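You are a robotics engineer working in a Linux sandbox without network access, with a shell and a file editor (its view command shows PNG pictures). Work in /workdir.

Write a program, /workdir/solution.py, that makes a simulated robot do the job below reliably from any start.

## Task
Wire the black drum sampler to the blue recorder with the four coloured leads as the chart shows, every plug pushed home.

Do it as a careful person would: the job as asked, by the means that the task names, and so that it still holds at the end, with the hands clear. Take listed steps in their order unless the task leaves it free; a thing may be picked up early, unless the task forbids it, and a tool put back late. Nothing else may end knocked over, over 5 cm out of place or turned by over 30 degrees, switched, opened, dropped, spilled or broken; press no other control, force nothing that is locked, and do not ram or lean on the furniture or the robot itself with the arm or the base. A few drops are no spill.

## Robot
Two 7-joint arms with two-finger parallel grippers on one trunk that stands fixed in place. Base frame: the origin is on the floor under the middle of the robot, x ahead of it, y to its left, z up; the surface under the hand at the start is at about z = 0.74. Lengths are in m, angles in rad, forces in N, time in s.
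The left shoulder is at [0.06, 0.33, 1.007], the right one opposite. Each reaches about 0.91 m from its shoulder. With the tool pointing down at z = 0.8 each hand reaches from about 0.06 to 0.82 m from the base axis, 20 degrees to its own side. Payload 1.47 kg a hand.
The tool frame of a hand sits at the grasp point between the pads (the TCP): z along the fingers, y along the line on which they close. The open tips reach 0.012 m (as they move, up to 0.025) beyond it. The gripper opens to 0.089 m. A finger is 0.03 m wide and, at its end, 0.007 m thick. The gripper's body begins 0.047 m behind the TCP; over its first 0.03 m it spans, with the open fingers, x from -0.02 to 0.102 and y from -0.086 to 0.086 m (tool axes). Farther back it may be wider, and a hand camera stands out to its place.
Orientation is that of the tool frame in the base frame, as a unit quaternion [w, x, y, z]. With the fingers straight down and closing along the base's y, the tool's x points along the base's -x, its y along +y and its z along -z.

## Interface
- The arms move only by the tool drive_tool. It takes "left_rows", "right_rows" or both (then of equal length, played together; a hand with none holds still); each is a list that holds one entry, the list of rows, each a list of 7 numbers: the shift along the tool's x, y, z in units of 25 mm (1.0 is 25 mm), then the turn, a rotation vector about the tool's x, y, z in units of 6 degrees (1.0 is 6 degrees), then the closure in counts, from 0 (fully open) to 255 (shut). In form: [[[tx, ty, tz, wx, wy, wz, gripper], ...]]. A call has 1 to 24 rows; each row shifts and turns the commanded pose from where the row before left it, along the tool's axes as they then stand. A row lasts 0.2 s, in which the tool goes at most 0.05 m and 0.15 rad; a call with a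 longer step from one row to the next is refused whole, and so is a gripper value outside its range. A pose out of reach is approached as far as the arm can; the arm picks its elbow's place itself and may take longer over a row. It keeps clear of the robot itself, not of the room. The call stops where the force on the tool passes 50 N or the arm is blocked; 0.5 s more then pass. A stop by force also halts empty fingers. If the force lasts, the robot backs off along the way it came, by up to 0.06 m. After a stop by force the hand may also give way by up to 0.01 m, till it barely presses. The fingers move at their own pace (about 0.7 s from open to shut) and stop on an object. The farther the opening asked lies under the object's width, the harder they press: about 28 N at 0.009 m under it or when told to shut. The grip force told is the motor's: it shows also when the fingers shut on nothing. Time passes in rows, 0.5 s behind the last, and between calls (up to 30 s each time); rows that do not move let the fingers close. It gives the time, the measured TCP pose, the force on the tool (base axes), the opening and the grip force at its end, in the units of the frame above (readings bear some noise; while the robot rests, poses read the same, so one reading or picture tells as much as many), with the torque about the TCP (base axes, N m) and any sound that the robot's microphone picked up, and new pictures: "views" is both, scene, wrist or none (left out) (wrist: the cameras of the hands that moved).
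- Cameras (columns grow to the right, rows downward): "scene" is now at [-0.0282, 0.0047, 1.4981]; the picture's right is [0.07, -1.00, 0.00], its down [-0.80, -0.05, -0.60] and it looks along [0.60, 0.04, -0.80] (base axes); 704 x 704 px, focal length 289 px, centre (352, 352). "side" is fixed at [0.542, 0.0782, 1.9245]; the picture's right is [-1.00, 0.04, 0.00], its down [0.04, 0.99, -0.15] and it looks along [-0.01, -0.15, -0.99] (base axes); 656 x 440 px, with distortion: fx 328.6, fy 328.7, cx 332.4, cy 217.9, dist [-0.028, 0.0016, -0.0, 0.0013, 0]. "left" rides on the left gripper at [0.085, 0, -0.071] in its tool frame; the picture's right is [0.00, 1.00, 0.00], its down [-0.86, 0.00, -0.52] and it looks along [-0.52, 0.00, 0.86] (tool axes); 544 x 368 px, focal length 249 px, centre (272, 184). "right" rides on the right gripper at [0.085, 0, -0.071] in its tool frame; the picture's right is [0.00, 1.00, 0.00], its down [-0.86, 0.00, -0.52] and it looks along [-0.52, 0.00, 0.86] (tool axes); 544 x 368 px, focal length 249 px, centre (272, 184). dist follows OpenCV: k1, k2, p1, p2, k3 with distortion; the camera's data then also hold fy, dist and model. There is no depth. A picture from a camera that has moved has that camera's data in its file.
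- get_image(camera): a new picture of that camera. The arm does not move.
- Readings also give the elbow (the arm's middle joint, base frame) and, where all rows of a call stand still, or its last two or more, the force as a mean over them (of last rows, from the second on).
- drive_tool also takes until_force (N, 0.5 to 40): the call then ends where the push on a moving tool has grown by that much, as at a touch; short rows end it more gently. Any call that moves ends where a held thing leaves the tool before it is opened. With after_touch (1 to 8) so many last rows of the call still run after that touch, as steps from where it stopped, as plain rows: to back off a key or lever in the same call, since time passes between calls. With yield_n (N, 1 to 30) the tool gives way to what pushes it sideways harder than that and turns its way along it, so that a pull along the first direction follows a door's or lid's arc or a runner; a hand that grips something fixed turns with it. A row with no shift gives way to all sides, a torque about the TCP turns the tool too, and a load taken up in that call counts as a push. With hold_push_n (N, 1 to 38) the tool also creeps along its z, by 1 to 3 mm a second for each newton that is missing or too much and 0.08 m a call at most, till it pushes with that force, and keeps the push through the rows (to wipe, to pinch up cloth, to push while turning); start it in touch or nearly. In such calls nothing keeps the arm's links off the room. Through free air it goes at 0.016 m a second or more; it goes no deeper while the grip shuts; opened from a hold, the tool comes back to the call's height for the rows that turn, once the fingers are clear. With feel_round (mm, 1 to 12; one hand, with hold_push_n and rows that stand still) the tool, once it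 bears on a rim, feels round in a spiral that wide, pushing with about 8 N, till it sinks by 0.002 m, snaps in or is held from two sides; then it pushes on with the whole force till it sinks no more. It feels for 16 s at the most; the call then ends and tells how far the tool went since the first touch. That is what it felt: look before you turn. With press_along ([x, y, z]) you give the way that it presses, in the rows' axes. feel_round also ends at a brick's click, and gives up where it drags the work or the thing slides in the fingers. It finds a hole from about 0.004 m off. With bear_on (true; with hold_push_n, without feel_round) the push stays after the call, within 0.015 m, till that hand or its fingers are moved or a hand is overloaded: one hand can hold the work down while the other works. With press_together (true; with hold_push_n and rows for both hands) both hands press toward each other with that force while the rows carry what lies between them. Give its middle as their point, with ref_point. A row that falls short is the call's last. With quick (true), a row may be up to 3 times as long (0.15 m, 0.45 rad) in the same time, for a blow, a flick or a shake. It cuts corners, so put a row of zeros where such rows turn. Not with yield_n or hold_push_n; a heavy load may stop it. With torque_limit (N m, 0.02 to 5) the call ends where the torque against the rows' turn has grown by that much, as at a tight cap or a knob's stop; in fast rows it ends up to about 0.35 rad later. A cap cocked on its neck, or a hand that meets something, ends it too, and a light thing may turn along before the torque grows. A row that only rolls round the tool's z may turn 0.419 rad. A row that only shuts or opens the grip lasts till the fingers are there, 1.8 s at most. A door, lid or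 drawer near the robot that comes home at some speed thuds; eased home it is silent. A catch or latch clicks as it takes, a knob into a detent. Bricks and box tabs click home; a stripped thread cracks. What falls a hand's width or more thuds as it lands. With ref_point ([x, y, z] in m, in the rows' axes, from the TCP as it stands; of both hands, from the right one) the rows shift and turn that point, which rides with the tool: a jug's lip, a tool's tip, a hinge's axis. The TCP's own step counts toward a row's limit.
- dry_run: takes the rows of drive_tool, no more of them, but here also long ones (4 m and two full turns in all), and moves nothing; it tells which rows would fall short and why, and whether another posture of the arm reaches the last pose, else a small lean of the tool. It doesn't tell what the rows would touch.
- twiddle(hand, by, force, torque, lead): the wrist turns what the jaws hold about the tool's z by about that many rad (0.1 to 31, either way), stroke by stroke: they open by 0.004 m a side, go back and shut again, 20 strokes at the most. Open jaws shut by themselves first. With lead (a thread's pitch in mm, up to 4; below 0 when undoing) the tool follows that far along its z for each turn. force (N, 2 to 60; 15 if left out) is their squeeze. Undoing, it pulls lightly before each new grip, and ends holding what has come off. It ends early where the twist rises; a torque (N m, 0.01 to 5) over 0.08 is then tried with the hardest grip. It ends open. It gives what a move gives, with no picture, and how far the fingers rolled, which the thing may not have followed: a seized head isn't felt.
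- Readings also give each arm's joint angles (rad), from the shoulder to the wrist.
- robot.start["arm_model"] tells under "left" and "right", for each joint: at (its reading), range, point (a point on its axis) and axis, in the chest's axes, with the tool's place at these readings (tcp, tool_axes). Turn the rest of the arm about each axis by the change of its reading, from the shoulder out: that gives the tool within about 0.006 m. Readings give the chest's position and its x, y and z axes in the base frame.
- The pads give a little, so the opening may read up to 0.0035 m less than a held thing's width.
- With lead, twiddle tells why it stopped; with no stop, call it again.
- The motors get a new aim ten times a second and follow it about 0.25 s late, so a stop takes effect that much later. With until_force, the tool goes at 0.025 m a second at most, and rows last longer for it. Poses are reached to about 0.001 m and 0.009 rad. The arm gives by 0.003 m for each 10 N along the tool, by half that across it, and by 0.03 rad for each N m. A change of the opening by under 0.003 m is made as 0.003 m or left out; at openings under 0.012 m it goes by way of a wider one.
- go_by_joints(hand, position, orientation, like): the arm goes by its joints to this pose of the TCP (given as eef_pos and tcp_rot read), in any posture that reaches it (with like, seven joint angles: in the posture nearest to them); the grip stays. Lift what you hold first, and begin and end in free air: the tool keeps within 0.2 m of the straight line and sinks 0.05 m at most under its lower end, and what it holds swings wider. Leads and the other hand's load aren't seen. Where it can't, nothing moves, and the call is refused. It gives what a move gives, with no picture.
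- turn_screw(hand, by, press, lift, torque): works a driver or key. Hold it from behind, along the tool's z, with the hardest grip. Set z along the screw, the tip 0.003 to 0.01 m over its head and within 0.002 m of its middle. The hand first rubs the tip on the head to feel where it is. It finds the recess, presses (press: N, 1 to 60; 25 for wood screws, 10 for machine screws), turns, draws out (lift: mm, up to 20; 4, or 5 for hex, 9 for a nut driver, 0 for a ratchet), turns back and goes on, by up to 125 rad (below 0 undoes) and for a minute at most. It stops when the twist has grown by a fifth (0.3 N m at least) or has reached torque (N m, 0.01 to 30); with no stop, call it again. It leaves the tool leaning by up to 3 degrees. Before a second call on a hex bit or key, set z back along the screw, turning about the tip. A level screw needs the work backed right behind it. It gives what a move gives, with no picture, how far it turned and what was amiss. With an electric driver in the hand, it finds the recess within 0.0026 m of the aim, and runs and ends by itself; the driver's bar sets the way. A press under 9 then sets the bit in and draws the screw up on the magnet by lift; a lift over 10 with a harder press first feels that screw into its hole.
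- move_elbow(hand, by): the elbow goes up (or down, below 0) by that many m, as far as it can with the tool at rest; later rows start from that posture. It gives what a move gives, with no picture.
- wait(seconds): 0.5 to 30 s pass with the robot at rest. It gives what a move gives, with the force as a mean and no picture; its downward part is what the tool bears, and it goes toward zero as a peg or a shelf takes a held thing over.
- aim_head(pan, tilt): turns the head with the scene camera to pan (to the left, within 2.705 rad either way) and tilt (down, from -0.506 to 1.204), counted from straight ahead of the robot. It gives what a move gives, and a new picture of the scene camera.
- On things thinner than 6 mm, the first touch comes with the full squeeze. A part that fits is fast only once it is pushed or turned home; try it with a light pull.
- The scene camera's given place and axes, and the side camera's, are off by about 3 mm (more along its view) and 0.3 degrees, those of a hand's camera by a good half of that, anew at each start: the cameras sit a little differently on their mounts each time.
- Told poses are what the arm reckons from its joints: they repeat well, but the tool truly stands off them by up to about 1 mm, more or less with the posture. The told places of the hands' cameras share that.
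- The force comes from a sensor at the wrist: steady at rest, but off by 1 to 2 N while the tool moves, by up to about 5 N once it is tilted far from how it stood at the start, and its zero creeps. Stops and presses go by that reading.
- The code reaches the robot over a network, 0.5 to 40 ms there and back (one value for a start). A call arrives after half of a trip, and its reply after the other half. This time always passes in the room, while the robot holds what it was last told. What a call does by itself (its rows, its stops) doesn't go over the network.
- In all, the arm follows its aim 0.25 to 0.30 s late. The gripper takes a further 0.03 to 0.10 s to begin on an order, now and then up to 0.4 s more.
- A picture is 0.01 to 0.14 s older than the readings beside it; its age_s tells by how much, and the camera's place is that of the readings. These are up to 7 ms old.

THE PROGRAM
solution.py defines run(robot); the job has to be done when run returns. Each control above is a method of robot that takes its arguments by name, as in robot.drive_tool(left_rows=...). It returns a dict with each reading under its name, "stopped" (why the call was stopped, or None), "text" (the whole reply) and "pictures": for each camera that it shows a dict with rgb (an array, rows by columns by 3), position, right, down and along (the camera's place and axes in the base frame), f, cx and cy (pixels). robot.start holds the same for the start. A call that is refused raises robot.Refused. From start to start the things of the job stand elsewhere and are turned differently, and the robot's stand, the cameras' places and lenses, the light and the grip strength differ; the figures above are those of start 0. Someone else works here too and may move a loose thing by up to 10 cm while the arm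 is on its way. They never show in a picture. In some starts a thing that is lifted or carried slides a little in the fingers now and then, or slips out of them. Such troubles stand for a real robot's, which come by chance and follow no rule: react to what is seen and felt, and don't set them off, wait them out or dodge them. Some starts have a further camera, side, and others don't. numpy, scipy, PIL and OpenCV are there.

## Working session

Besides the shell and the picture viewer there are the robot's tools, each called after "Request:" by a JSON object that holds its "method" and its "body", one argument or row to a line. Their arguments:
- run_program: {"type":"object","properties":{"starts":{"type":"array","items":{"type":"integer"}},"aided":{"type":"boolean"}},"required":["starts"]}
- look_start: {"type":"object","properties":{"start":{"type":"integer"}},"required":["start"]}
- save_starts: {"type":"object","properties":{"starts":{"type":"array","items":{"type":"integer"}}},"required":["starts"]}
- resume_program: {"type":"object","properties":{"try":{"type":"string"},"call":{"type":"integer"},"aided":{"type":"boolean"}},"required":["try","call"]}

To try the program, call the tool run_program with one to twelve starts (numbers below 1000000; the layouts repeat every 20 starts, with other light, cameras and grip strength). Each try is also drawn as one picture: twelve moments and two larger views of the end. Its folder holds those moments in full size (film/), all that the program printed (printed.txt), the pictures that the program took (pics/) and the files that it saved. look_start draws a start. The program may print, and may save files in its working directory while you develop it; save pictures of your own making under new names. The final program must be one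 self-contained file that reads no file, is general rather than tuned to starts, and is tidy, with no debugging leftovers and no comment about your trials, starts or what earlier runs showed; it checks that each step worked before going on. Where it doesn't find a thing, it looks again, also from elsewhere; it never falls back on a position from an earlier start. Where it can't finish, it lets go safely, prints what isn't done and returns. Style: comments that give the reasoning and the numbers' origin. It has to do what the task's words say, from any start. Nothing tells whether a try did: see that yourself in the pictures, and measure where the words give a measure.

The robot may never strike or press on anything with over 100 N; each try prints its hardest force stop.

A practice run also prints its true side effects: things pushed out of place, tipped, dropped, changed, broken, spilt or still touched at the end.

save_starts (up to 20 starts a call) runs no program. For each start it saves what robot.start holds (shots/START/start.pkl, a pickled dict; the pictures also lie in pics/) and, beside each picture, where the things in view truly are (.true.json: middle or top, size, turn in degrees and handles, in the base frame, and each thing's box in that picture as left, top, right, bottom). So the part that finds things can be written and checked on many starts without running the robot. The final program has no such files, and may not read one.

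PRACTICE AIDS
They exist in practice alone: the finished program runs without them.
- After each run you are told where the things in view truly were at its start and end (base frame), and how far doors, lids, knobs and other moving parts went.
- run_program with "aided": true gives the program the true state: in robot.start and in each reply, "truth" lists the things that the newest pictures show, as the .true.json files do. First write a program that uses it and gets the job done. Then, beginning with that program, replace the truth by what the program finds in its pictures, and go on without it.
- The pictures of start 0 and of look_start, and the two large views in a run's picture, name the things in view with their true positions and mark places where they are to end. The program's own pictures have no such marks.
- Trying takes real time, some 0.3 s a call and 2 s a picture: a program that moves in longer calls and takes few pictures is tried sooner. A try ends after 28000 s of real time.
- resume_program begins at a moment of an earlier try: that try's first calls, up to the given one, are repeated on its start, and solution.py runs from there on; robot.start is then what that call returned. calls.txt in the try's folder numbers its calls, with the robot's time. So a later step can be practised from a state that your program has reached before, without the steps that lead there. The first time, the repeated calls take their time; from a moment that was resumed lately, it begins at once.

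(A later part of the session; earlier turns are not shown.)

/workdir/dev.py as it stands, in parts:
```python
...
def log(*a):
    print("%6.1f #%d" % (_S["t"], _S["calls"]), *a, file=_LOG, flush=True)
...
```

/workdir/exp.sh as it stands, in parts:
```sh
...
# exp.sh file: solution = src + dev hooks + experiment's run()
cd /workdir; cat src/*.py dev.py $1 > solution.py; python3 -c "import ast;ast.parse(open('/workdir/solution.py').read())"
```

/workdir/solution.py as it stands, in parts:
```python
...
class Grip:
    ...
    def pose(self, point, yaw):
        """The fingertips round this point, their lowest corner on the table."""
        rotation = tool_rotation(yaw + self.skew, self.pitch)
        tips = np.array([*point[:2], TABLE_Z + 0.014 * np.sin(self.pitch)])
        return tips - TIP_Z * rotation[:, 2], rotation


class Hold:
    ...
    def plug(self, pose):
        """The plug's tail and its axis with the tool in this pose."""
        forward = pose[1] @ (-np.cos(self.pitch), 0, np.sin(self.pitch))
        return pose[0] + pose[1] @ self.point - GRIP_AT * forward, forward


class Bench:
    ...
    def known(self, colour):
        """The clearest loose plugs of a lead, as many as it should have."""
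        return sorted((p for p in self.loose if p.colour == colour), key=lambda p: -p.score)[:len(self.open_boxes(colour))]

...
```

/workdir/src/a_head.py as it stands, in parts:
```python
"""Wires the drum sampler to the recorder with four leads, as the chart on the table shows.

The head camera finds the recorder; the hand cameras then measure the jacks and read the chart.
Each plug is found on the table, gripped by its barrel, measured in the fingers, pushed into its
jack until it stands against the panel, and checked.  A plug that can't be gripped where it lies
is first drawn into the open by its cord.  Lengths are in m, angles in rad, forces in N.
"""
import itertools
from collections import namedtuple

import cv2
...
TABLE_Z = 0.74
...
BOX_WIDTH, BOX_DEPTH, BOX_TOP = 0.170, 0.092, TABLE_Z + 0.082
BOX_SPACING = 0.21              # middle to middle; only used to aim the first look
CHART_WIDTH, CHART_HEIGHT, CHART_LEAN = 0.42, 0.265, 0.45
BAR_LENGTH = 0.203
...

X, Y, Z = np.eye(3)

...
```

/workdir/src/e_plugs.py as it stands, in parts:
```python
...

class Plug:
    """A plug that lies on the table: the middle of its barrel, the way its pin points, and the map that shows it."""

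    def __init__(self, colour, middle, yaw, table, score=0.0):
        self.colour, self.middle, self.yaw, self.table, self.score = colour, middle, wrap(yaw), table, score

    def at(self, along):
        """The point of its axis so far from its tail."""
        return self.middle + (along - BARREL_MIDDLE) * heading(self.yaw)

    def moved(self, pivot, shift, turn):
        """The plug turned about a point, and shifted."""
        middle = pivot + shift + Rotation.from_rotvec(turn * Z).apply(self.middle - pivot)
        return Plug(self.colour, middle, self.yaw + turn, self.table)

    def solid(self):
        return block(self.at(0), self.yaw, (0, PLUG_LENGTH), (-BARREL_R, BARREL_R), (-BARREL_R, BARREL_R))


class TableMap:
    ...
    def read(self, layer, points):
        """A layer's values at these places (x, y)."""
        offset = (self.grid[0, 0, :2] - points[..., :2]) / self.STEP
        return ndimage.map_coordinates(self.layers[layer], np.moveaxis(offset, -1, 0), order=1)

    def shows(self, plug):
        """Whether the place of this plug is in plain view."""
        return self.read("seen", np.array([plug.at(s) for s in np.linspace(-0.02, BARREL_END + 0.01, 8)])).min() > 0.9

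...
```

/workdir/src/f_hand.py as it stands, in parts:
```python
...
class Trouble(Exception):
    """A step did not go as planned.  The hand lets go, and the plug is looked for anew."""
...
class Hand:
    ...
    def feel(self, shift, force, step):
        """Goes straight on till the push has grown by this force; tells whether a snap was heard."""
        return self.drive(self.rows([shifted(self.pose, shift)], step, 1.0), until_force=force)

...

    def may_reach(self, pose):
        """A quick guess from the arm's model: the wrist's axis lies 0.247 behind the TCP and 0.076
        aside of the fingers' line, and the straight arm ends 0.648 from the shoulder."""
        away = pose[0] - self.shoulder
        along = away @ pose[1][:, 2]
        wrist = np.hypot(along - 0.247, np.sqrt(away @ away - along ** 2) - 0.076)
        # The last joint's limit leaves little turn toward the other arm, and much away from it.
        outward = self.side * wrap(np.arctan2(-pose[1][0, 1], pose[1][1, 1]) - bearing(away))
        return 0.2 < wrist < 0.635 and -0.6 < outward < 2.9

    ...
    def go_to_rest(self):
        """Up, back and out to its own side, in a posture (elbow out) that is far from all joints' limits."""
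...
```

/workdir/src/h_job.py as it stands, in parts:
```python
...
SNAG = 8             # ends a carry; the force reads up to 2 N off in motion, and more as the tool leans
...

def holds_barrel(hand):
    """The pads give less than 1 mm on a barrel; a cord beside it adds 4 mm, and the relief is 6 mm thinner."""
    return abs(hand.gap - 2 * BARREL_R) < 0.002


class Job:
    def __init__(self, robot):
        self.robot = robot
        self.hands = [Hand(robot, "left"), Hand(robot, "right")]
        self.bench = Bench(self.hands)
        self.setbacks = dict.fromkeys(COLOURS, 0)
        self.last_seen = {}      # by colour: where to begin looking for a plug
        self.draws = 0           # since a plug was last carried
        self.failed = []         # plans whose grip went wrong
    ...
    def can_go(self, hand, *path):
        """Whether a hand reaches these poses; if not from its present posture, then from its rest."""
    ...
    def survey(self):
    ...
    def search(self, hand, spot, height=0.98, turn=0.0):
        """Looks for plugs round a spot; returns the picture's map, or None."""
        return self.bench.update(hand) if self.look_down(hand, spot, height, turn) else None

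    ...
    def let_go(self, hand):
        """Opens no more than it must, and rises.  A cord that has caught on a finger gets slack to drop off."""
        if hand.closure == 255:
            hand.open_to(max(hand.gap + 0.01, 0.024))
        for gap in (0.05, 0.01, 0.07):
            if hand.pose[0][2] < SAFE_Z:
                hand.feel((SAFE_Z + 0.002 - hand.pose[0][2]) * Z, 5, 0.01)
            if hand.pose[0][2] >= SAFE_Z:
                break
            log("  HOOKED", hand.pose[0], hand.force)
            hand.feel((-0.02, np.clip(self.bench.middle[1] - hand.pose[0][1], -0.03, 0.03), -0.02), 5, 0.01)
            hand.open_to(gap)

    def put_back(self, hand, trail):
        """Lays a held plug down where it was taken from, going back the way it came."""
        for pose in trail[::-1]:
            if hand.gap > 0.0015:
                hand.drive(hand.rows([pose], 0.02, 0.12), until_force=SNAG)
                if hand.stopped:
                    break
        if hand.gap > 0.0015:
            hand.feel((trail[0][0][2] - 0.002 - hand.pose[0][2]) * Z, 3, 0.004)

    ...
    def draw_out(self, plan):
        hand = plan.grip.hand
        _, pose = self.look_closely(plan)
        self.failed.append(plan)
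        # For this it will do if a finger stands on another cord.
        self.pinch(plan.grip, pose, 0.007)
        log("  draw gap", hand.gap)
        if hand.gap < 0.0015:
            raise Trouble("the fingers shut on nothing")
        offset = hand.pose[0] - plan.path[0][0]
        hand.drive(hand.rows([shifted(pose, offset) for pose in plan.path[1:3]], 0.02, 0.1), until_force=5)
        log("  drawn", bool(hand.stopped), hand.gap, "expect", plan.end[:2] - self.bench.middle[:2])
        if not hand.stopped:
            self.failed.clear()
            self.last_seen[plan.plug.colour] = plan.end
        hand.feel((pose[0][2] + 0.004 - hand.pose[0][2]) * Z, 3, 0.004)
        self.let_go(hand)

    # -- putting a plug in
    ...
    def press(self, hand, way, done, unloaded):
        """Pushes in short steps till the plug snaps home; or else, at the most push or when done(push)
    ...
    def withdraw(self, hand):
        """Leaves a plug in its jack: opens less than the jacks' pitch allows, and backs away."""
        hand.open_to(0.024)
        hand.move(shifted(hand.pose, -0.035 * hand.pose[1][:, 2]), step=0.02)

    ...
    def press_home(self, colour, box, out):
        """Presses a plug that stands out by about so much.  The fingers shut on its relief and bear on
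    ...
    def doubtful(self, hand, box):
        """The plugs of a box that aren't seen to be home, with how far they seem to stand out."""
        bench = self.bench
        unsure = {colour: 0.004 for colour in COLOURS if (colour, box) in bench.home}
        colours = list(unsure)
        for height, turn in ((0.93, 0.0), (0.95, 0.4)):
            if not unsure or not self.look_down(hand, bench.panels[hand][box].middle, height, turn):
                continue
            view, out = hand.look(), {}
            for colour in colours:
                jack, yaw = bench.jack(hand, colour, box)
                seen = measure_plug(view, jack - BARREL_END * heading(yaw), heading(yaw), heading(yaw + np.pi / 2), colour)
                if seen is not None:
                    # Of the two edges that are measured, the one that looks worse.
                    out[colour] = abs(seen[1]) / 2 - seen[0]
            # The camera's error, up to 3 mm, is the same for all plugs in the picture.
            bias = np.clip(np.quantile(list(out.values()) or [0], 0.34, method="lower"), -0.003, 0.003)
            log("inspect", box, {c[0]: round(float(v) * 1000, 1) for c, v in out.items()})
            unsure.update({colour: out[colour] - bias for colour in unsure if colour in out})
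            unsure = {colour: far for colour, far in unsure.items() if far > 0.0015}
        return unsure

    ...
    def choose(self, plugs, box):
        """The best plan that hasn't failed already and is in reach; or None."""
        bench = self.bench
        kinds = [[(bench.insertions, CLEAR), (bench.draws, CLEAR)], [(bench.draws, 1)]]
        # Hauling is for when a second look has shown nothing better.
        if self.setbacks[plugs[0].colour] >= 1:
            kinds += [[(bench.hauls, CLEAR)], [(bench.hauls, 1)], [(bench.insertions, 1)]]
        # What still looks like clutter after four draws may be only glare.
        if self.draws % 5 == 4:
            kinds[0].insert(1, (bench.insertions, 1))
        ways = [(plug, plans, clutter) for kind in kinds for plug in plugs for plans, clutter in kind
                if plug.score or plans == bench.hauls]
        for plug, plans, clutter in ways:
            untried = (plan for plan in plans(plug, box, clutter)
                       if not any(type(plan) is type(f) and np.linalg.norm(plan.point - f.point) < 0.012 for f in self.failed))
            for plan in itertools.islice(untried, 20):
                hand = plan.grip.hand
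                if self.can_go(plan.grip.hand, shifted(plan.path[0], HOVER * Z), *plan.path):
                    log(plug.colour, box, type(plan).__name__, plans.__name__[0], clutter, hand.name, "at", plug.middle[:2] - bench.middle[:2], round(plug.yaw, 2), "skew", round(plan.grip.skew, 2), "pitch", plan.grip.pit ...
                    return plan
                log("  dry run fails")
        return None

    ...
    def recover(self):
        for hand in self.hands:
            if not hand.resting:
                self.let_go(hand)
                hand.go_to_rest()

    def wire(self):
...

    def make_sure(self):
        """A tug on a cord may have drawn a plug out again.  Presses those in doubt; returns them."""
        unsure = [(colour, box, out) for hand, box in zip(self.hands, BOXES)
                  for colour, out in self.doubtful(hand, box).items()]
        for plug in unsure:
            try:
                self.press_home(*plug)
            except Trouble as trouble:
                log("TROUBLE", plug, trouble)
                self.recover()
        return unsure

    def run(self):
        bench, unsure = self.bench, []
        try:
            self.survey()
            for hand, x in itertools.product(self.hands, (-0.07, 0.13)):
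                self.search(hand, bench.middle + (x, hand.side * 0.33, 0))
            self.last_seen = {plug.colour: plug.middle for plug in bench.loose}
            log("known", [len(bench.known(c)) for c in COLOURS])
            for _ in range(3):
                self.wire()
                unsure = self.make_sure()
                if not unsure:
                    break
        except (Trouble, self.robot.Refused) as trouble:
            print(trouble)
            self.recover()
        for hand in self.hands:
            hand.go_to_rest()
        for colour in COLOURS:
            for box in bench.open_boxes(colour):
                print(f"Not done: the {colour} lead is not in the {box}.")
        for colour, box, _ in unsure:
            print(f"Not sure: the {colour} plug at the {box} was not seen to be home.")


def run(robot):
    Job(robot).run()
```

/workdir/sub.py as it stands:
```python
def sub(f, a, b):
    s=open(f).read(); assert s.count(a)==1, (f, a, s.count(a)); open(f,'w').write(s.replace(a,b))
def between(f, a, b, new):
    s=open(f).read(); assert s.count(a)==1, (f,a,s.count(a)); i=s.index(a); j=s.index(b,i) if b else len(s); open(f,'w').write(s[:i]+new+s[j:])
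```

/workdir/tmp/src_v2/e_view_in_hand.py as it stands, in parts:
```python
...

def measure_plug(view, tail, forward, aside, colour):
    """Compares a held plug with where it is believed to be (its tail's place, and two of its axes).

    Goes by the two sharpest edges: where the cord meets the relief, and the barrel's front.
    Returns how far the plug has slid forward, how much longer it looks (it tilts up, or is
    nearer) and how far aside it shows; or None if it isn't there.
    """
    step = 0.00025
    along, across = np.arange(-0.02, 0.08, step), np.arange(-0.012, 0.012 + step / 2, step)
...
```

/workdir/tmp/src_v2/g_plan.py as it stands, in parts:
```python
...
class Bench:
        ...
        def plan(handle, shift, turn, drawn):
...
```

```bash
cd /workdir && cp -r src tmp/src_v3 && cat > tmp/ed1.py <<'EOF'
import sys; sys.path.insert(0,'/workdir')
from sub import *
f='/workdir/src/h_job.py'
sub(f,"hand.feel((SAFE_Z + 0.002 - hand.pose[0][2]) * Z, 5, 0.01)","hand.feel((SAFE_Z + 0.002 - hand.pose[0][2]) * Z, SNAG, 0.01)")
sub(f,"""        if hand.gap < 0.0015:
            bench.home.remove((colour, box))
            self.last_seen[colour] = pose[0]
        else:
            # The fingers' place at home is known to 4 mm; farther on they would be riding up the barrel.
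            unloaded, limit = hand.force, home[0] - (behind - 0.006) * way
            hand.feel(((limit - hand.pose[0]) @ way) * way, 5, 0.002)
            self.press(hand, way, lambda _: (hand.pose[0] - limit) @ way > 0, unloaded)
            log("  pressed", (hand.pose[0] - limit) @ way + 0.006)
        self.withdraw(hand)
""","""        if hand.empty():
            bench.home.remove((colour, box))
            self.last_seen[colour] = pose[0]
            raise Trouble("the plug has come out of its jack")

        def short():
            return (home[0] - hand.pose[0]) @ way - behind

        # The fingers' place at home is known to 5 mm; farther on they would be riding up the barrel.
        unloaded = hand.force
        hand.feel((short() + 0.006) * way, 5, 0.002)
        stuck = not self.press(hand, way, lambda _: short() < -0.006, unloaded) and short() > 0.006
        log("  pressed", short())
        self.withdraw(hand)
        if stuck:
            raise Trouble("the plug would not go home")
""")
s=open(f).read().replace("hand.gap > 0.0015","not hand.empty()").replace("hand.gap < 0.0015","hand.empty()").replace("holds_barrel(hand)","hand.holds_barrel()")
open(f,'w').write(s)
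between(f,"def hand.holds_barrel()","class Job:","")
sub(f,"""            unsure = {colour: far for colour, far in unsure.items() if far > 0.0015}""",
"""            # Plugs that are home differ by up to 2 mm in this measure.
            unsure = {colour: far for colour, far in unsure.items() if far > 0.0022}""")
between(f,"    def make_sure(self):","def run(robot):",'''    def make_sure(self):
        """A tug on a cord may have drawn a plug out again, so those that aren't seen to be home get
        pressed.  Returns the plugs for which that failed."""
        failed = []
        for hand, box in zip(self.hands, BOXES):
            for colour, out in self.doubtful(hand, box).items():
                try:
                    self.press_home(colour, box, out)
                except Trouble as trouble:
                    print(f"{colour} plug at the {box}: {trouble}")
                    log("TROUBLE", colour, box, trouble)
                    failed.append((colour, box))
                    self.recover()
        return failed

    def run(self):
        bench, unsure = self.bench, []
        try:
            self.survey()
            for hand, x in itertools.product(self.hands, (-0.07, 0.13)):
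                self.search(hand, bench.middle + (x, hand.side * 0.33, 0))
            self.last_seen = {plug.colour: plug.middle for plug in bench.loose}
            log("known", [len(bench.known(c)) for c in COLOURS])
            for _ in range(3):
                self.wire()
                unsure = self.make_sure()
                if not unsure:
                    break
        except (Trouble, self.robot.Refused) as trouble:
            print(trouble)
            self.recover()
        for hand in self.hands:
            hand.go_to_rest()
        for colour, box in itertools.product(COLOURS, BOXES):
            if (colour, box) not in bench.home:
                print(f"Not done: the {colour} lead is not in the {box}.")
            elif (colour, box) in unsure:
                print(f"Not sure: the {colour} plug may not be home in the {box}.")


''')
sub(f,"""                hand = plan.grip.hand
                if self.can_go(""","""                if self.can_go(""")
sub(f,"clutter, hand.name, \"at\"","clutter, plan.grip.hand.name, \"at\"")
f='/workdir/src/f_hand.py'
sub(f,"    def may_reach(self, pose):",'''    def empty(self):
        """Even a cord keeps shut fingers 3 mm apart."""
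        return self.gap < 0.0015

    def holds_barrel(self):
        """The pads give less than 1 mm on a barrel; a cord beside it adds 4 mm, and the relief is 6 mm thinner."""
        return abs(self.gap - 2 * BARREL_R) < 0.002

    def may_reach(self, pose):''')
f='/workdir/src/a_head.py'
between(f,'"""Wires the drum','import itertools','''"""Wires the drum sampler to the recorder with four leads, as the chart on the table shows.

The head camera finds the recorder; the hand cameras then measure the jacks and read the chart.
Each plug is found on the table, gripped by its barrel, measured in the fingers and pushed into its
jack until it snaps home.  A plug that can't be gripped where it lies is first drawn into the open.
At the end all eight are checked from above, and any in doubt is pressed again.

Lengths are in m, angles in rad, forces in N.  A pose is a pair (position, rotation matrix).
"""
''')
between(f,"CHART_WIDTH, CHART_HEIGHT","X, Y, Z = np.eye(3)",'''CHART_WIDTH, CHART_HEIGHT = 0.42, 0.265
CHART_LEAN = 0.45               # backward, from upright
BAR_LENGTH = 0.203              # the chart's coloured bars

# A plug, along its axis from the tail where the cord leaves it: black strain relief, coloured
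# barrel, metal pin.
RELIEF_END, BARREL_END, PLUG_LENGTH = 0.013, 0.047, 0.076
PIN_LENGTH = PLUG_LENGTH - BARREL_END
BARREL_MIDDLE = (RELIEF_END + BARREL_END) / 2
BARREL_R, PIN_R, CORD_R = 0.007, 0.0032, 0.002
CORD_LENGTH = 0.42              # from tail to tail
PLUG_Z = TABLE_Z + BARREL_R     # axis of a plug that lies on the table

TIP_Z = 0.0247                  # the nearly shut fingertips beyond the TCP, felt on the table
FINGER_HALF = 0.016             # half a finger's width, and a millimetre
SAFE_Z = BOX_TOP + 0.085        # with the TCP here, the whole gripper passes over the boxes at any lean used

BOXES = ("sampler", "recorder")
COLOURS = ("red", "yellow", "green", "white")
''')
f='/workdir/src/e_plugs.py'
sub(f,"class Plug:",'''# From the most that the grey table and the other leads show of a tint, to what the lead itself shows.
TINT_RANGE = {"red": (0.08, 0.35), "yellow": (0.12, 0.4), "green": (0.05, 0.25)}
PLUG_SCORE = 0.42   # a plug in plain view scores 0.6 to 0.9, a knot of cords about 0.3
CORD_STEP = 0.008   # two cord widths: short enough to follow its tightest bends


class Plug:''')
f='/workdir/src/e_view_in_hand.py'
sub(f,"def measure_plug(",'''# The mix of red, green and blue in which a lead stands out most from black, metal and the blue panel.
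PAINT = {"red": (1, -1, 0), "yellow": (1, 0, -1), "green": (-1, 1, 0), "white": (1, 0, 0)}


def measure_plug(''')
EOF
python3 tmp/ed1.py && cat > build.sh <<'EOF'
#!/bin/bash
cd /workdir
if [ "$1" = final ]; then cat src/*.py | grep -vE '^\s*(log|record|check_plug)\(' > solution.py; else cat src/*.py dev.py > solution.py; fi
python3 -c "import ast;ast.parse(open('/workdir/solution.py').read())"
EOF
./build.sh final; python3 -m pyflakes solution.py; awk 'length>120{print FILENAME": "FNR": "length}' solution.py; grep -h "score" runs/01[5-9]*/log.txt | awk '{print $NF}' | sort -n | awk '{a[NR]=$1}END{print a[1],a[int(NR*.1)],a[int(NR/2)],a[NR]}'; sed -n '/^SNAG/,/^class Job/p' src/h_job.py
```

```text
solution.py: 438: 124
solution.py: 529: 121
solution.py: 541: 121
solution.py: 843: 123
solution.py: 874: 126
solution.py: 920: 128
solution.py: 970: 125
solution.py: 1000: 136
solution.py: 1063: 121
solution.py: 1163: 126
solution.py: 1393: 123
solution.py: 1434: 127
solution.py: 1456: 126
solution.py: 1466: 123
solution.py: 1468: 124
0.45 0.73 0.93 1.00
SNAG = 8             # ends a carry; the force reads up to 2 N off in motion, and more as the tool leans
MOST_PUSH = 42       # plugs of this kind take 9 to 25 N; the robot itself stops at 50 N
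MOST_SETBACKS = 14   # for one lead
class Job:
python3.13: No module named pyflakes
```

```bash
cd /workdir && python3 - <<'EOF'
from sub import *
sub('src/e_plugs.py',"# a plug in plain view scores 0.6 to 0.9, a knot of cords about 0.3","# a plug in plain view scores 0.7 to 1, a half-hidden one about 0.5")
EOF
./build.sh
```

```text
(no output)
```

Request:
{"method": "run_program", "body": {
  "starts": [21,24,25,26,29,31,32,34,35,36,37,39],
  "aided": false
}}

```text
start 21: the program ran to its end; ended at 621 s after 389 calls; force stops 0; side effects: none; picture: runs/020_start21/film.png
truly, at the start (base frame, m): red lead middle [0.562, 0.445, 0.743]; red plug middle [0.709, 0.438, 0.747], turned -104.0 degrees; red plug middle [0.696, 0.384, 0.747], turned -104.0 degrees; yellow lead middle [0.586, -0.217, 0.743]; yellow plug middle [0.732, -0.234, 0.747], turned -107.0 degrees; yellow plug middle [0.716, -0.287, 0.747], turned -107.0 degrees; green lead middle [0.515, 0.208, 0.743]; green plug middle [0.645, 0.277, 0.747], turned -73.0 degrees; green plug middle [0.662, 0.223, 0.747], turned -73.0 degrees; white lead middle [0.67, -0.337, 0.743]; white plug middle [0.812, -0.376, 0.747], turned -116.0 degrees; white plug middle [0.787, -0.426, 0.747], turned -116.0 degrees; black pickup middle [0.516, -0.66, 0.755], turned -90.0 degrees; gold pickup middle [0.516, -0.75, 0.755], turned -90.0 degrees
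truly, at the end (base frame, m): red lead middle [0.542, 0.021, 0.767]; red plug middle [0.633, -0.125, 0.785], turned -91.0 degrees; red plug middle [0.633, 0.165, 0.785], turned -89.0 degrees; yellow lead middle [0.584, 0.073, 0.759]; yellow plug middle [0.633, 0.125, 0.785], turned -90.0 degrees; yellow plug middle [0.633, -0.045, 0.785], turned -90.0 degrees; green lead middle [0.583, -0.054, 0.767]; green plug middle [0.633, 0.085, 0.785], turned -90.0 degrees; green plug middle [0.633, -0.165, 0.785], turned -90.0 degrees; white lead middle [0.506, -0.019, 0.765]; white plug middle [0.633, -0.085, 0.785], turned -90.0 degrees; white plug middle [0.633, 0.045, 0.785], turned -90.0 degrees; black pickup middle [0.516, -0.66, 0.755], turned -90.0 degrees; gold pickup middle [0.516, -0.75, 0.755], turned -90.0 degrees; pickup ring middle [0.626, -0.66, 0.744], turned -90.0 degrees; pickup ring middle [0.626, -0.75, 0.744], turned -90.0 degrees

start 24: the program ran to its end; ended at 1956 s after 841 calls; force stops 0; side effects: none; picture: runs/020_start24/film.png
truly, at the start (base frame, m): red lead middle [0.418, 0.379, 0.743]; red plug middle [0.564, 0.397, 0.747], turned -94.0 degrees; red plug middle [0.56, 0.341, 0.747], turned -94.0 degrees; yellow lead middle [0.569, -0.245, 0.743]; yellow plug middle [0.711, -0.209, 0.747], turned -87.0 degrees; yellow plug middle [0.715, -0.264, 0.747], turned -87.0 degrees; green lead middle [0.389, 0.275, 0.743]; green plug middle [0.535, 0.291, 0.747], turned -95.0 degrees; green plug middle [0.531, 0.235, 0.747], turned -95.0 degrees; white lead middle [0.454, -0.363, 0.743]; white plug middle [0.598, -0.396, 0.747], turned -114.0 degrees; white plug middle [0.575, -0.447, 0.747], turned -114.0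 degrees
truly, at the end (base frame, m): red lead middle [0.438, 0.021, 0.769]; red plug middle [0.533, -0.125, 0.785], turned -91.0 degrees; red plug middle [0.533, 0.165, 0.785], turned -89.0 degrees; yellow lead middle [0.415, 0.03, 0.776]; yellow plug middle [0.533, 0.125, 0.785], turned -90.0 degrees; yellow plug middle [0.533, -0.045, 0.785], turned -90.0 degrees; green lead middle [0.392, 0.166, 0.751]; green plug middle [0.517, 0.29, 0.747], turned -51.0 degrees; green plug middle [0.533, 0.085, 0.785], turned -90.0 degrees; white lead middle [0.406, -0.018, 0.767]; white plug middle [0.533, -0.085, 0.785], turned -90.0 degrees; white plug middle [0.533, 0.045, 0.785], turned -90.0 degrees; black pickup middle [0.416, -0.66, 0.755], turned -90.0 degrees; pickup ring middle [0.526, -0.66, 0.744], turned -90.0 degrees; gold pickup middle [0.416, -0.75, 0.755], turned -90.0 degrees; pickup ring middle [0.526, -0.75, 0.744], turned -90.0 degrees
truly, parts that move: second window handle turns from 0 (shut) to 90 (open) degrees: 0 at the start, 0 to 0 on the way, 0 at the end
green lead: the plug doesn't show in the fingers; trying again
green lead: the plug doesn't show in the fingers; trying again
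green lead: the plug doesn't show in the fingers; trying again
green lead: the plug doesn't show in the fingers; trying again
green lead: the plug doesn't show in the fingers; trying again
green lead: the plug doesn't show in the fingers; trying again
green lead: the plug doesn't show in the fingers; trying again
yellow lead: no way was found to take the plug; trying again
green lead: the plug doesn't show in the fingers; trying again
green lead: the plug doesn't show in the fingers; trying again
green lead: the plug doesn't show in the fingers; trying again
green lead: the plug doesn't show in the fingers; trying again
green lead: the plug doesn't show in the fingers; trying again
green lead: the plug doesn't show in the fingers; trying again
green lead: the plug doesn't show in the fingers; trying again
Not done: the green lead is not in the recorder.

start 25: the program ran to its end; ended at 771 s after 470 calls; force stops 0; side effects: none; picture: runs/020_start25/film.png
truly, at the start (base frame, m): red lead middle [0.535, 0.355, 0.743]; red plug middle [0.666, 0.422, 0.747], turned -74.0 degrees; red plug middle [0.682, 0.368, 0.747], turned -74.0 degrees; yellow lead middle [0.465, -0.303, 0.744]; yellow plug middle [0.604, -0.242, 0.747], turned -76.0 degrees; yellow plug middle [0.607, -0.299, 0.747], turned -75.0 degrees; green lead middle [0.361, 0.278, 0.743]; green plug middle [0.502, 0.319, 0.747], turned -81.0 degrees; green plug middle [0.508, 0.261, 0.747], turned -86.0 degrees; white lead middle [0.396, -0.378, 0.743]; white plug middle [0.534, -0.36, 0.747], turned -97.0 degrees; white plug middle [0.546, -0.412, 0.747], turned -95.0 degrees; wiring chart middle [0.773, 0.107, 0.873], turned -91.0 degrees
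truly, at the end (base frame, m): red lead middle [0.426, 0.019, 0.776]; red plug middle [0.533, -0.125, 0.785], turned -90.0 degrees; red plug middle [0.533, 0.165, 0.785], turned -90.0 degrees; yellow lead middle [0.424, 0.014, 0.76]; yellow plug middle [0.533, -0.045, 0.785], turned -90.0 degrees; yellow plug middle [0.533, 0.125, 0.785], turned -90.0 degrees; green lead middle [0.436, -0.042, 0.761]; green plug middle [0.533, -0.165, 0.785], turned -90.0 degrees; green plug middle [0.533, 0.085, 0.785], turned -90.0 degrees; white lead middle [0.432, -0.02, 0.782]; white plug middle [0.533, 0.045, 0.785], turned 92.0 degrees; white plug middle [0.533, -0.085, 0.785], turned -90.0 degrees; black pickup middle [0.416, -0.66, 0.755], turned -90.0 degrees; pickup ring middle [0.526, -0.66, 0.744], turned -90.0 degrees; gold pickup middle [0.416, -0.75, 0.755], turned -90.0 degrees; pickup ring middle [0.526, -0.75, 0.744], turned -90.0 degrees
truly, parts that move: second window handle turns from 0 (shut) to 90 (open) degrees: 0 at the start, 0 to 0 on the way, 0 at the end
white lead: the fingers did not get down to the table; trying again

start 26: the program ran to its end; ended at 591 s after 364 calls; force stops 0; side effects: none; picture: runs/020_start26/film.png
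truly, at the start (base frame, m): red lead middle [0.406, 0.223, 0.743]; red plug middle [0.534, 0.297, 0.747], turned -71.0 degrees; red plug middle [0.552, 0.244, 0.747], turned -71.0 degrees; yellow lead middle [0.469, -0.363, 0.743]; yellow plug middle [0.616, -0.356, 0.747], turned -98.0 degrees; yellow plug middle [0.608, -0.411, 0.747], turned -98.0 degrees; green lead middle [0.381, 0.127, 0.743]; green plug middle [0.513, 0.193, 0.747], turned -74.0 degrees; green plug middle [0.528, 0.139, 0.747], turned -74.0 degrees; white lead middle [0.387, -0.576, 0.743]; white plug middle [0.507, -0.491, 0.747], turned -65.0 degrees; white plug middle [0.53, -0.542, 0.747], turned -65.0 degrees; wiring chart middle [0.728, 0.025, 0.873], turned -90.0 degrees
truly, at the end (base frame, m): red lead middle [0.389, -0.075, 0.771]; red plug middle [0.483, -0.225, 0.785], turned -90.0 degrees; red plug middle [0.483, 0.065, 0.785], turned -90.0 degrees; yellow lead middle [0.366, -0.061, 0.758]; yellow plug middle [0.483, -0.145, 0.785], turned -90.0 degrees; yellow plug middle [0.483, 0.025, 0.785], turned -90.0 degrees; green lead middle [0.432, -0.153, 0.767]; green plug middle [0.483, -0.015, 0.785], turned -90.0 degrees; green plug middle [0.483, -0.265, 0.785], turned -90.0 degrees; white lead middle [0.357, -0.116, 0.768]; white plug middle [0.483, -0.185, 0.785], turned -90.0 degrees; white plug middle [0.483, -0.055, 0.785], turned -90.0 degrees; black pickup middle [0.366, -0.76, 0.755], turned -90.0 degrees; pickup ring middle [0.476, -0.76, 0.744], turned -90.0 degrees; gold pickup middle [0.366, -0.85, 0.755], turned -90.0 degrees; tailpiece middle [0.596, -0.79, 0.746], turned -90.0 degrees
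truly, parts that move: second window handle turns from 0 (shut) to 90 (open) degrees: 0 at the start, 0 to 0 on the way, 0 at the end

start 29: the program ran to its end; ended at 573 s after 360 calls; force stops 0; side effects: none; picture: runs/020_start29/film.png
truly, at the start (base frame, m): red lead middle [0.58, 0.457, 0.743]; red plug middle [0.722, 0.496, 0.747], turned -85.0 degrees; red plug middle [0.727, 0.44, 0.747], turned -85.0 degrees; yellow lead middle [0.379, -0.12, 0.742]; yellow plug middle [0.52, -0.081, 0.747], turned -85.0 degrees; yellow plug middle [0.525, -0.136, 0.747], turned -85.0 degrees; green lead middle [0.449, 0.375, 0.743]; green plug middle [0.591, 0.338, 0.747], turned -115.0 degrees; green plug middle [0.568, 0.288, 0.747], turned -115.0 degrees; white lead middle [0.453, -0.396, 0.743]; white plug middle [0.586, -0.333, 0.747], turned -75.0 degrees; white plug middle [0.6, -0.387, 0.747], turned -75.0 degrees; wiring chart middle [0.823, 0.193, 0.873], turned -91.0 degrees
truly, at the end (base frame, m): red lead middle [0.473, 0.071, 0.777]; red plug middle [0.583, -0.075, 0.785], turned -90.0 degrees; red plug middle [0.583, 0.215, 0.785], turned -90.0 degrees; yellow lead middle [0.467, 0.091, 0.759]; yellow plug middle [0.583, 0.005, 0.785], turned -90.0 degrees; yellow plug middle [0.583, 0.175, 0.785], turned -90.0 degrees; green lead middle [0.481, 0.009, 0.764]; green plug middle [0.583, -0.115, 0.785], turned -91.0 degrees; green plug middle [0.583, 0.135, 0.785], turned -89.0 degrees; white lead middle [0.456, 0.03, 0.764]; white plug middle [0.583, -0.035, 0.785], turned -90.0 degrees; white plug middle [0.583, 0.095, 0.785], turned -89.0 degrees; black pickup middle [0.466, -0.61, 0.755], turned -90.0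 degrees; gold pickup middle [0.466, -0.7, 0.755], turned -90.0 degrees; pickup ring middle [0.576, -0.61, 0.744], turned -90.0 degrees; pickup ring middle [0.576, -0.7, 0.744], turned -90.0 degrees

start 31: the program ran to its end; ended at 605 s after 364 calls; force stops 0; side effects: none; picture: runs/020_start31/film.png
truly, at the start (base frame, m): red lead middle [0.513, 0.471, 0.743]; red plug middle [0.658, 0.494, 0.747], turned -92.0 degrees; red plug middle [0.656, 0.438, 0.747], turned -92.0 degrees; yellow lead middle [0.495, -0.269, 0.743]; yellow plug middle [0.625, -0.2, 0.747], turned -73.0 degrees; yellow plug middle [0.641, -0.254, 0.747], turned -73.0 degrees; green lead middle [0.308, 0.365, 0.743]; green plug middle [0.451, 0.33, 0.747], turned -114.0 degrees; green plug middle [0.428, 0.28, 0.747], turned -114.0 degrees; white lead middle [0.482, -0.386, 0.743]; white plug middle [0.615, -0.324, 0.747], turned -76.0 degrees; white plug middle [0.629, -0.378, 0.747], turned -76.0 degrees; wiring chart middle [0.722, 0.175, 0.873], turned -90.0 degrees
truly, at the end (base frame, m): red lead middle [0.372, 0.073, 0.779]; red plug middle [0.482, -0.075, 0.785], turned -90.0 degrees; red plug middle [0.483, 0.215, 0.785], turned -90.0 degrees; yellow lead middle [0.365, 0.089, 0.761]; yellow plug middle [0.483, 0.005, 0.785], turned -90.0 degrees; yellow plug middle [0.483, 0.175, 0.785], turned -90.0 degrees; green lead middle [0.383, 0.009, 0.764]; green plug middle [0.483, -0.115, 0.785], turned -91.0 degrees; green plug middle [0.483, 0.135, 0.785], turned -90.0 degrees; white lead middle [0.356, 0.029, 0.763]; white plug middle [0.483, -0.035, 0.785], turned -90.0 degrees; white plug middle [0.483, 0.095, 0.785], turned -89.0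 degrees; black pickup middle [0.366, -0.61, 0.755], turned -90.0 degrees; pickup ring middle [0.476, -0.61, 0.744], turned -90.0 degrees; gold pickup middle [0.366, -0.7, 0.755], turned -90.0 degrees; pickup ring middle [0.476, -0.7, 0.744], turned -90.0 degrees
truly, parts that move: second window handle turns from 0 (shut) to 90 (open) degrees: 0 at the start, 0 to 0 on the way, 0 at the end

start 32: the program ran to its end; ended at 1159 s after 797 calls; force stops 0; side effects: none; picture: runs/020_start32/film.png
truly, at the start (base frame, m): red lead middle [0.623, 0.512, 0.742]; red plug middle [0.767, 0.479, 0.747], turned -114.0 degrees; red plug middle [0.744, 0.427, 0.747], turned -114.0 degrees; yellow lead middle [0.695, -0.168, 0.743]; yellow plug middle [0.845, -0.173, 0.747], turned -115.0 degrees; yellow plug middle [0.822, -0.223, 0.747], turned -115.0 degrees; green lead middle [0.553, 0.396, 0.743]; green plug middle [0.693, 0.353, 0.747], turned -118.0 degrees; green plug middle [0.667, 0.303, 0.747], turned -118.0 degrees; white lead middle [0.631, -0.317, 0.743]; white plug middle [0.777, -0.296, 0.747], turned -93.0 degrees; white plug middle [0.774, -0.352, 0.747], turned -93.0 degrees; gold pickup middle [0.566, -0.7, 0.755], turned -90.0 degrees; black pickup middle [0.566, -0.61, 0.755], turned -90.0 degrees; pickup ring middle [0.676, -0.7, 0.744], turned -90.0 degrees; pickup ring middle [0.676, -0.61, 0.744], turned -90.0 degrees
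truly, at the end (base frame, m): red lead middle [0.594, 0.061, 0.772]; red plug middle [0.683, 0.215, 0.785], turned -89.0 degrees; red plug middle [0.683, -0.075, 0.785], turned -90.0 degrees; yellow lead middle [0.568, -0.052, 0.759]; yellow plug middle [0.68, -0.129, 0.747], turned -153.0 degrees; yellow plug middle [0.683, 0.005, 0.785], turned -89.0 degrees; green lead middle [0.584, 0.008, 0.762]; green plug middle [0.683, -0.115, 0.785], turned -91.0 degrees; green plug middle [0.683, 0.135, 0.785], turned -89.0 degrees; white lead middle [0.56, 0.029, 0.762]; white plug middle [0.683, -0.035, 0.785], turned -90.0 degrees; white plug middle [0.683, 0.095, 0.785], turned -90.0 degrees; black pickup middle [0.566, -0.61, 0.755], turned -90.0 degrees; gold pickup middle [0.566, -0.7, 0.755], turned -90.0 degrees; pickup ring middle [0.676, -0.61, 0.744], turned -90.0 degrees; pickup ring middle [0.676, -0.7, 0.744], turned -90.0 degrees
yellow lead: the plug has slid in the fingers; trying again
yellow lead: no way was found to take the plug; trying again
yellow lead: the fingers shut on nothing; trying again
Not done: the yellow lead is not in the sampler.

start 34: the program ran to its end; ended at 608 s after 362 calls; force stops 0; side effects: none; picture: runs/020_start34/film.png
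truly, at the start (base frame, m): red lead middle [0.518, 0.545, 0.743]; red plug middle [0.665, 0.555, 0.747], turned -97.0 degrees; red plug middle [0.658, 0.5, 0.747], turned -97.0 degrees; yellow lead middle [0.387, -0.121, 0.743]; yellow plug middle [0.533, -0.108, 0.747], turned -96.0 degrees; yellow plug middle [0.528, -0.164, 0.747], turned -96.0 degrees; green lead middle [0.366, 0.285, 0.743]; green plug middle [0.482, 0.376, 0.747], turned -63.0 degrees; green plug middle [0.507, 0.327, 0.747], turned -63.0 degrees; white lead middle [0.456, -0.285, 0.743]; white plug middle [0.6, -0.255, 0.747], turned -89.0 degrees; white plug middle [0.601, -0.311, 0.747], turned -89.0 degrees; wiring chart middle [0.773, 0.206, 0.873], turned -89.0 degrees
truly, at the end (base frame, m): red lead middle [0.425, 0.121, 0.774]; red plug middle [0.533, -0.025, 0.785], turned -90.0 degrees; red plug middle [0.533, 0.265, 0.785], turned -90.0 degrees; yellow lead middle [0.481, 0.159, 0.763]; yellow plug middle [0.533, 0.225, 0.785], turned -90.0 degrees; yellow plug middle [0.533, 0.055, 0.785], turned -90.0 degrees; green lead middle [0.432, 0.058, 0.763]; green plug middle [0.533, -0.065, 0.785], turned -90.0 degrees; green plug middle [0.533, 0.185, 0.785], turned -89.0 degrees; white lead middle [0.406, 0.08, 0.763]; white plug middle [0.533, 0.015, 0.785], turned -90.0 degrees; white plug middle [0.533, 0.145, 0.785], turned -90.0 degrees; black pickup middle [0.416, -0.56, 0.755], turned -90.0 degrees; gold pickup middle [0.416, -0.65, 0.755], turned -90.0 degrees; pickup ring middle [0.526, -0.56, 0.744], turned -90.0 degrees; pickup ring middle [0.526, -0.65, 0.744], turned -90.0 degrees
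truly, parts that move: second window handle turns from 0 (shut) to 90 (open) degrees: 0 at the start, 0 to 0 on the way, 0 at the end

start 35: the program ran to its end; ended at 786 s after 489 calls; force stops 0; side effects: none; picture: runs/020_start35/film.png
truly, at the start (base frame, m): red lead middle [0.35, 0.43, 0.743]; red plug middle [0.492, 0.467, 0.747], turned -86.0 degrees; red plug middle [0.496, 0.411, 0.747], turned -86.0 degrees; yellow lead middle [0.287, -0.125, 0.742]; yellow plug middle [0.432, -0.102, 0.747], turned -92.0 degrees; yellow plug middle [0.43, -0.157, 0.747], turned -92.0 degrees; green lead middle [0.338, 0.258, 0.743]; green plug middle [0.469, 0.325, 0.747], turned -74.0 degrees; green plug middle [0.485, 0.272, 0.747], turned -74.0 degrees; white lead middle [0.503, -0.238, 0.743]; white plug middle [0.648, -0.264, 0.747], turned -111.0 degrees; white plug middle [0.628, -0.316, 0.747], turned -111.0 degrees
truly, at the end (base frame, m): red lead middle [0.396, 0.066, 0.778]; red plug middle [0.483, -0.075, 0.785], turned -90.0 degrees; red plug middle [0.483, 0.215, 0.785], turned -89.0 degrees; yellow lead middle [0.365, 0.088, 0.761]; yellow plug middle [0.483, 0.005, 0.785], turned -90.0 degrees; yellow plug middle [0.483, 0.175, 0.785], turned -90.0 degrees; green lead middle [0.383, 0.021, 0.773]; green plug middle [0.483, 0.135, 0.785], turned -90.0 degrees; green plug middle [0.483, -0.115, 0.785], turned -90.0 degrees; white lead middle [0.356, 0.031, 0.767]; white plug middle [0.483, -0.035, 0.785], turned -90.0 degrees; white plug middle [0.483, 0.095, 0.785], turned -90.0 degrees; black pickup middle [0.366, -0.61, 0.755], turned -90.0 degrees; pickup ring middle [0.476, -0.61, 0.744], turned -90.0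 degrees; gold pickup middle [0.366, -0.7, 0.755], turned -90.0 degrees; pickup ring middle [0.476, -0.7, 0.744], turned -90.0 degrees
truly, parts that move: second window handle turns from 0 (shut) to 90 (open) degrees: 0 at the start, 0 to 0 on the way, 0 at the end
green lead: the fingers did not get down to the table; trying again
green lead: the fingers shut on nothing; trying again
green lead: no way was found to take the plug; trying again
green lead: no way was found to take the plug; trying again

start 36: the program ran to its end; ended at 1015 s after 665 calls; force stops 0; side effects: none; picture: runs/020_start36/film.png
truly, at the start (base frame, m): red lead middle [0.424, 0.391, 0.743]; red plug middle [0.561, 0.445, 0.747], turned -80.0 degrees; red plug middle [0.571, 0.39, 0.747], turned -80.0 degrees; yellow lead middle [0.438, -0.202, 0.743]; yellow plug middle [0.58, -0.241, 0.747], turned -116.0 degrees; yellow plug middle [0.555, -0.291, 0.747], turned -116.0 degrees; green lead middle [0.497, 0.269, 0.743]; green plug middle [0.643, 0.279, 0.747], turned -97.0 degrees; green plug middle [0.637, 0.223, 0.747], turned -97.0 degrees; white lead middle [0.476, -0.357, 0.743]; white plug middle [0.619, -0.39, 0.747], turned -114.0 degrees; white plug middle [0.597, -0.441, 0.747], turned -114.0 degrees
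truly, at the end (base frame, m): red lead middle [0.493, 0.018, 0.769]; red plug middle [0.583, -0.125, 0.785], turned -91.0 degrees; red plug middle [0.583, 0.165, 0.785], turned -89.0 degrees; yellow lead middle [0.454, 0.014, 0.773]; yellow plug middle [0.583, -0.045, 0.785], turned -90.0 degrees; yellow plug middle [0.583, 0.125, 0.785], turned -90.0 degrees; green lead middle [0.499, -0.047, 0.769]; green plug middle [0.583, 0.085, 0.785], turned -90.0 degrees; green plug middle [0.583, -0.165, 0.785], turned -90.0 degrees; white lead middle [0.457, -0.014, 0.77]; white plug middle [0.583, -0.085, 0.785], turned -90.0 degrees; white plug middle [0.583, 0.045, 0.785], turned -89.0 degrees; black pickup middle [0.466, -0.66, 0.755], turned -90.0 degrees; gold pickup middle [0.466, -0.75, 0.755], turned -90.0 degrees; pickup ring middle [0.576, -0.66, 0.744], turned -90.0 degrees; pickup ring middle [0.576, -0.75, 0.744], turned -90.0 degrees
yellow lead: the plug has slid in the fingers; trying again
yellow lead: the plug has slid in the fingers; trying again
yellow lead: the plug has slid in the fingers; trying again

start 37: the program ran to its end; ended at 596 s after 372 calls; force stops 0; side effects: none; picture: runs/020_start37/film.png
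truly, at the start (base frame, m): red lead middle [0.439, 0.316, 0.743]; red plug middle [0.585, 0.336, 0.747], turned -93.0 degrees; red plug middle [0.582, 0.281, 0.747], turned -93.0 degrees; yellow lead middle [0.375, -0.315, 0.743]; yellow plug middle [0.514, -0.362, 0.747], turned -119.0 degrees; yellow plug middle [0.487, -0.411, 0.747], turned -119.0 degrees; green lead middle [0.341, 0.189, 0.742]; green plug middle [0.482, 0.147, 0.747], turned -117.0 degrees; green plug middle [0.457, 0.098, 0.747], turned -117.0 degrees; white lead middle [0.501, -0.448, 0.743]; white plug middle [0.651, -0.439, 0.747], turned -117.0 degrees; white plug middle [0.626, -0.488, 0.747], turned -117.0 degrees
truly, at the end (base frame, m): red lead middle [0.436, -0.074, 0.772]; red plug middle [0.533, -0.225, 0.785], turned -91.0 degrees; red plug middle [0.533, 0.065, 0.785], turned -90.0 degrees; yellow lead middle [0.417, -0.06, 0.759]; yellow plug middle [0.533, -0.145, 0.785], turned -90.0 degrees; yellow plug middle [0.533, 0.025, 0.785], turned -90.0 degrees; green lead middle [0.434, -0.142, 0.761]; green plug middle [0.533, -0.265, 0.785], turned -90.0 degrees; green plug middle [0.533, -0.015, 0.785], turned -89.0 degrees; white lead middle [0.406, -0.119, 0.766]; white plug middle [0.533, -0.185, 0.785], turned -90.0 degrees; white plug middle [0.533, -0.055, 0.785], turned -90.0 degrees; black pickup middle [0.416, -0.76, 0.755], turned -90.0 degrees; pickup ring middle [0.526, -0.76, 0.744], turned -90.0 degrees; gold pickup middle [0.416, -0.85, 0.755], turned -90.0 degrees; pickup ring middle [0.526, -0.85, 0.744], turned -90.0 degrees
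truly, parts that move: second window handle turns from 0 (shut) to 90 (open) degrees: 0 at the start, 0 to 0 on the way, 0 at the end

start 39: the program ran to its end; ended at 967 s after 889 calls; force stops 0; side effects: none; picture: runs/020_start39/film.png
truly, at the start (base frame, m): red lead middle [0.511, 0.473, 0.742]; red plug middle [0.655, 0.444, 0.747], turned -113.0 degrees; red plug middle [0.634, 0.393, 0.747], turned -113.0 degrees; yellow lead middle [0.549, -0.261, 0.743]; yellow plug middle [0.696, -0.264, 0.747], turned -102.0 degrees; yellow plug middle [0.684, -0.319, 0.747], turned -102.0 degrees; green lead middle [0.424, 0.359, 0.743]; green plug middle [0.559, 0.298, 0.747], turned -125.0 degrees; green plug middle [0.527, 0.253, 0.747], turned -125.0 degrees; white lead middle [0.472, -0.411, 0.743]; white plug middle [0.619, -0.398, 0.747], turned -96.0 degrees; white plug middle [0.613, -0.454, 0.747], turned -96.0 degrees; wiring chart middle [0.782, 0.14, 0.873], turned -89.0 degrees
truly, at the end (base frame, m): red lead middle [0.441, 0.012, 0.774]; red plug middle [0.533, 0.165, 0.785], turned -89.0 degrees; red plug middle [0.533, -0.125, 0.785], turned -91.0 degrees; yellow lead middle [0.414, -0.157, 0.75]; yellow plug middle [0.533, -0.045, 0.785], turned -90.0 degrees; yellow plug middle [0.554, -0.293, 0.747], turned -120.0 degrees; green lead middle [0.435, -0.041, 0.762]; green plug middle [0.533, -0.165, 0.785], turned -91.0 degrees; green plug middle [0.533, 0.085, 0.785], turned -90.0 degrees; white lead middle [0.411, -0.02, 0.764]; white plug middle [0.533, -0.085, 0.785], turned -90.0 degrees; white plug middle [0.533, 0.045, 0.785], turned -90.0 degrees; black pickup middle [0.416, -0.66, 0.755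], turned -90.0 degrees; pickup ring middle [0.526, -0.66, 0.744], turned -90.0 degrees; gold pickup middle [0.416, -0.75, 0.755], turned -90.0 degrees; pickup ring middle [0.526, -0.75, 0.744], turned -90.0 degrees
truly, parts that move: second window handle turns from 0 (shut) to 90 (open) degrees: 0 at the start, 0 to 0 on the way, 0 at the end
Not done: the yellow lead is not in the sampler.
```

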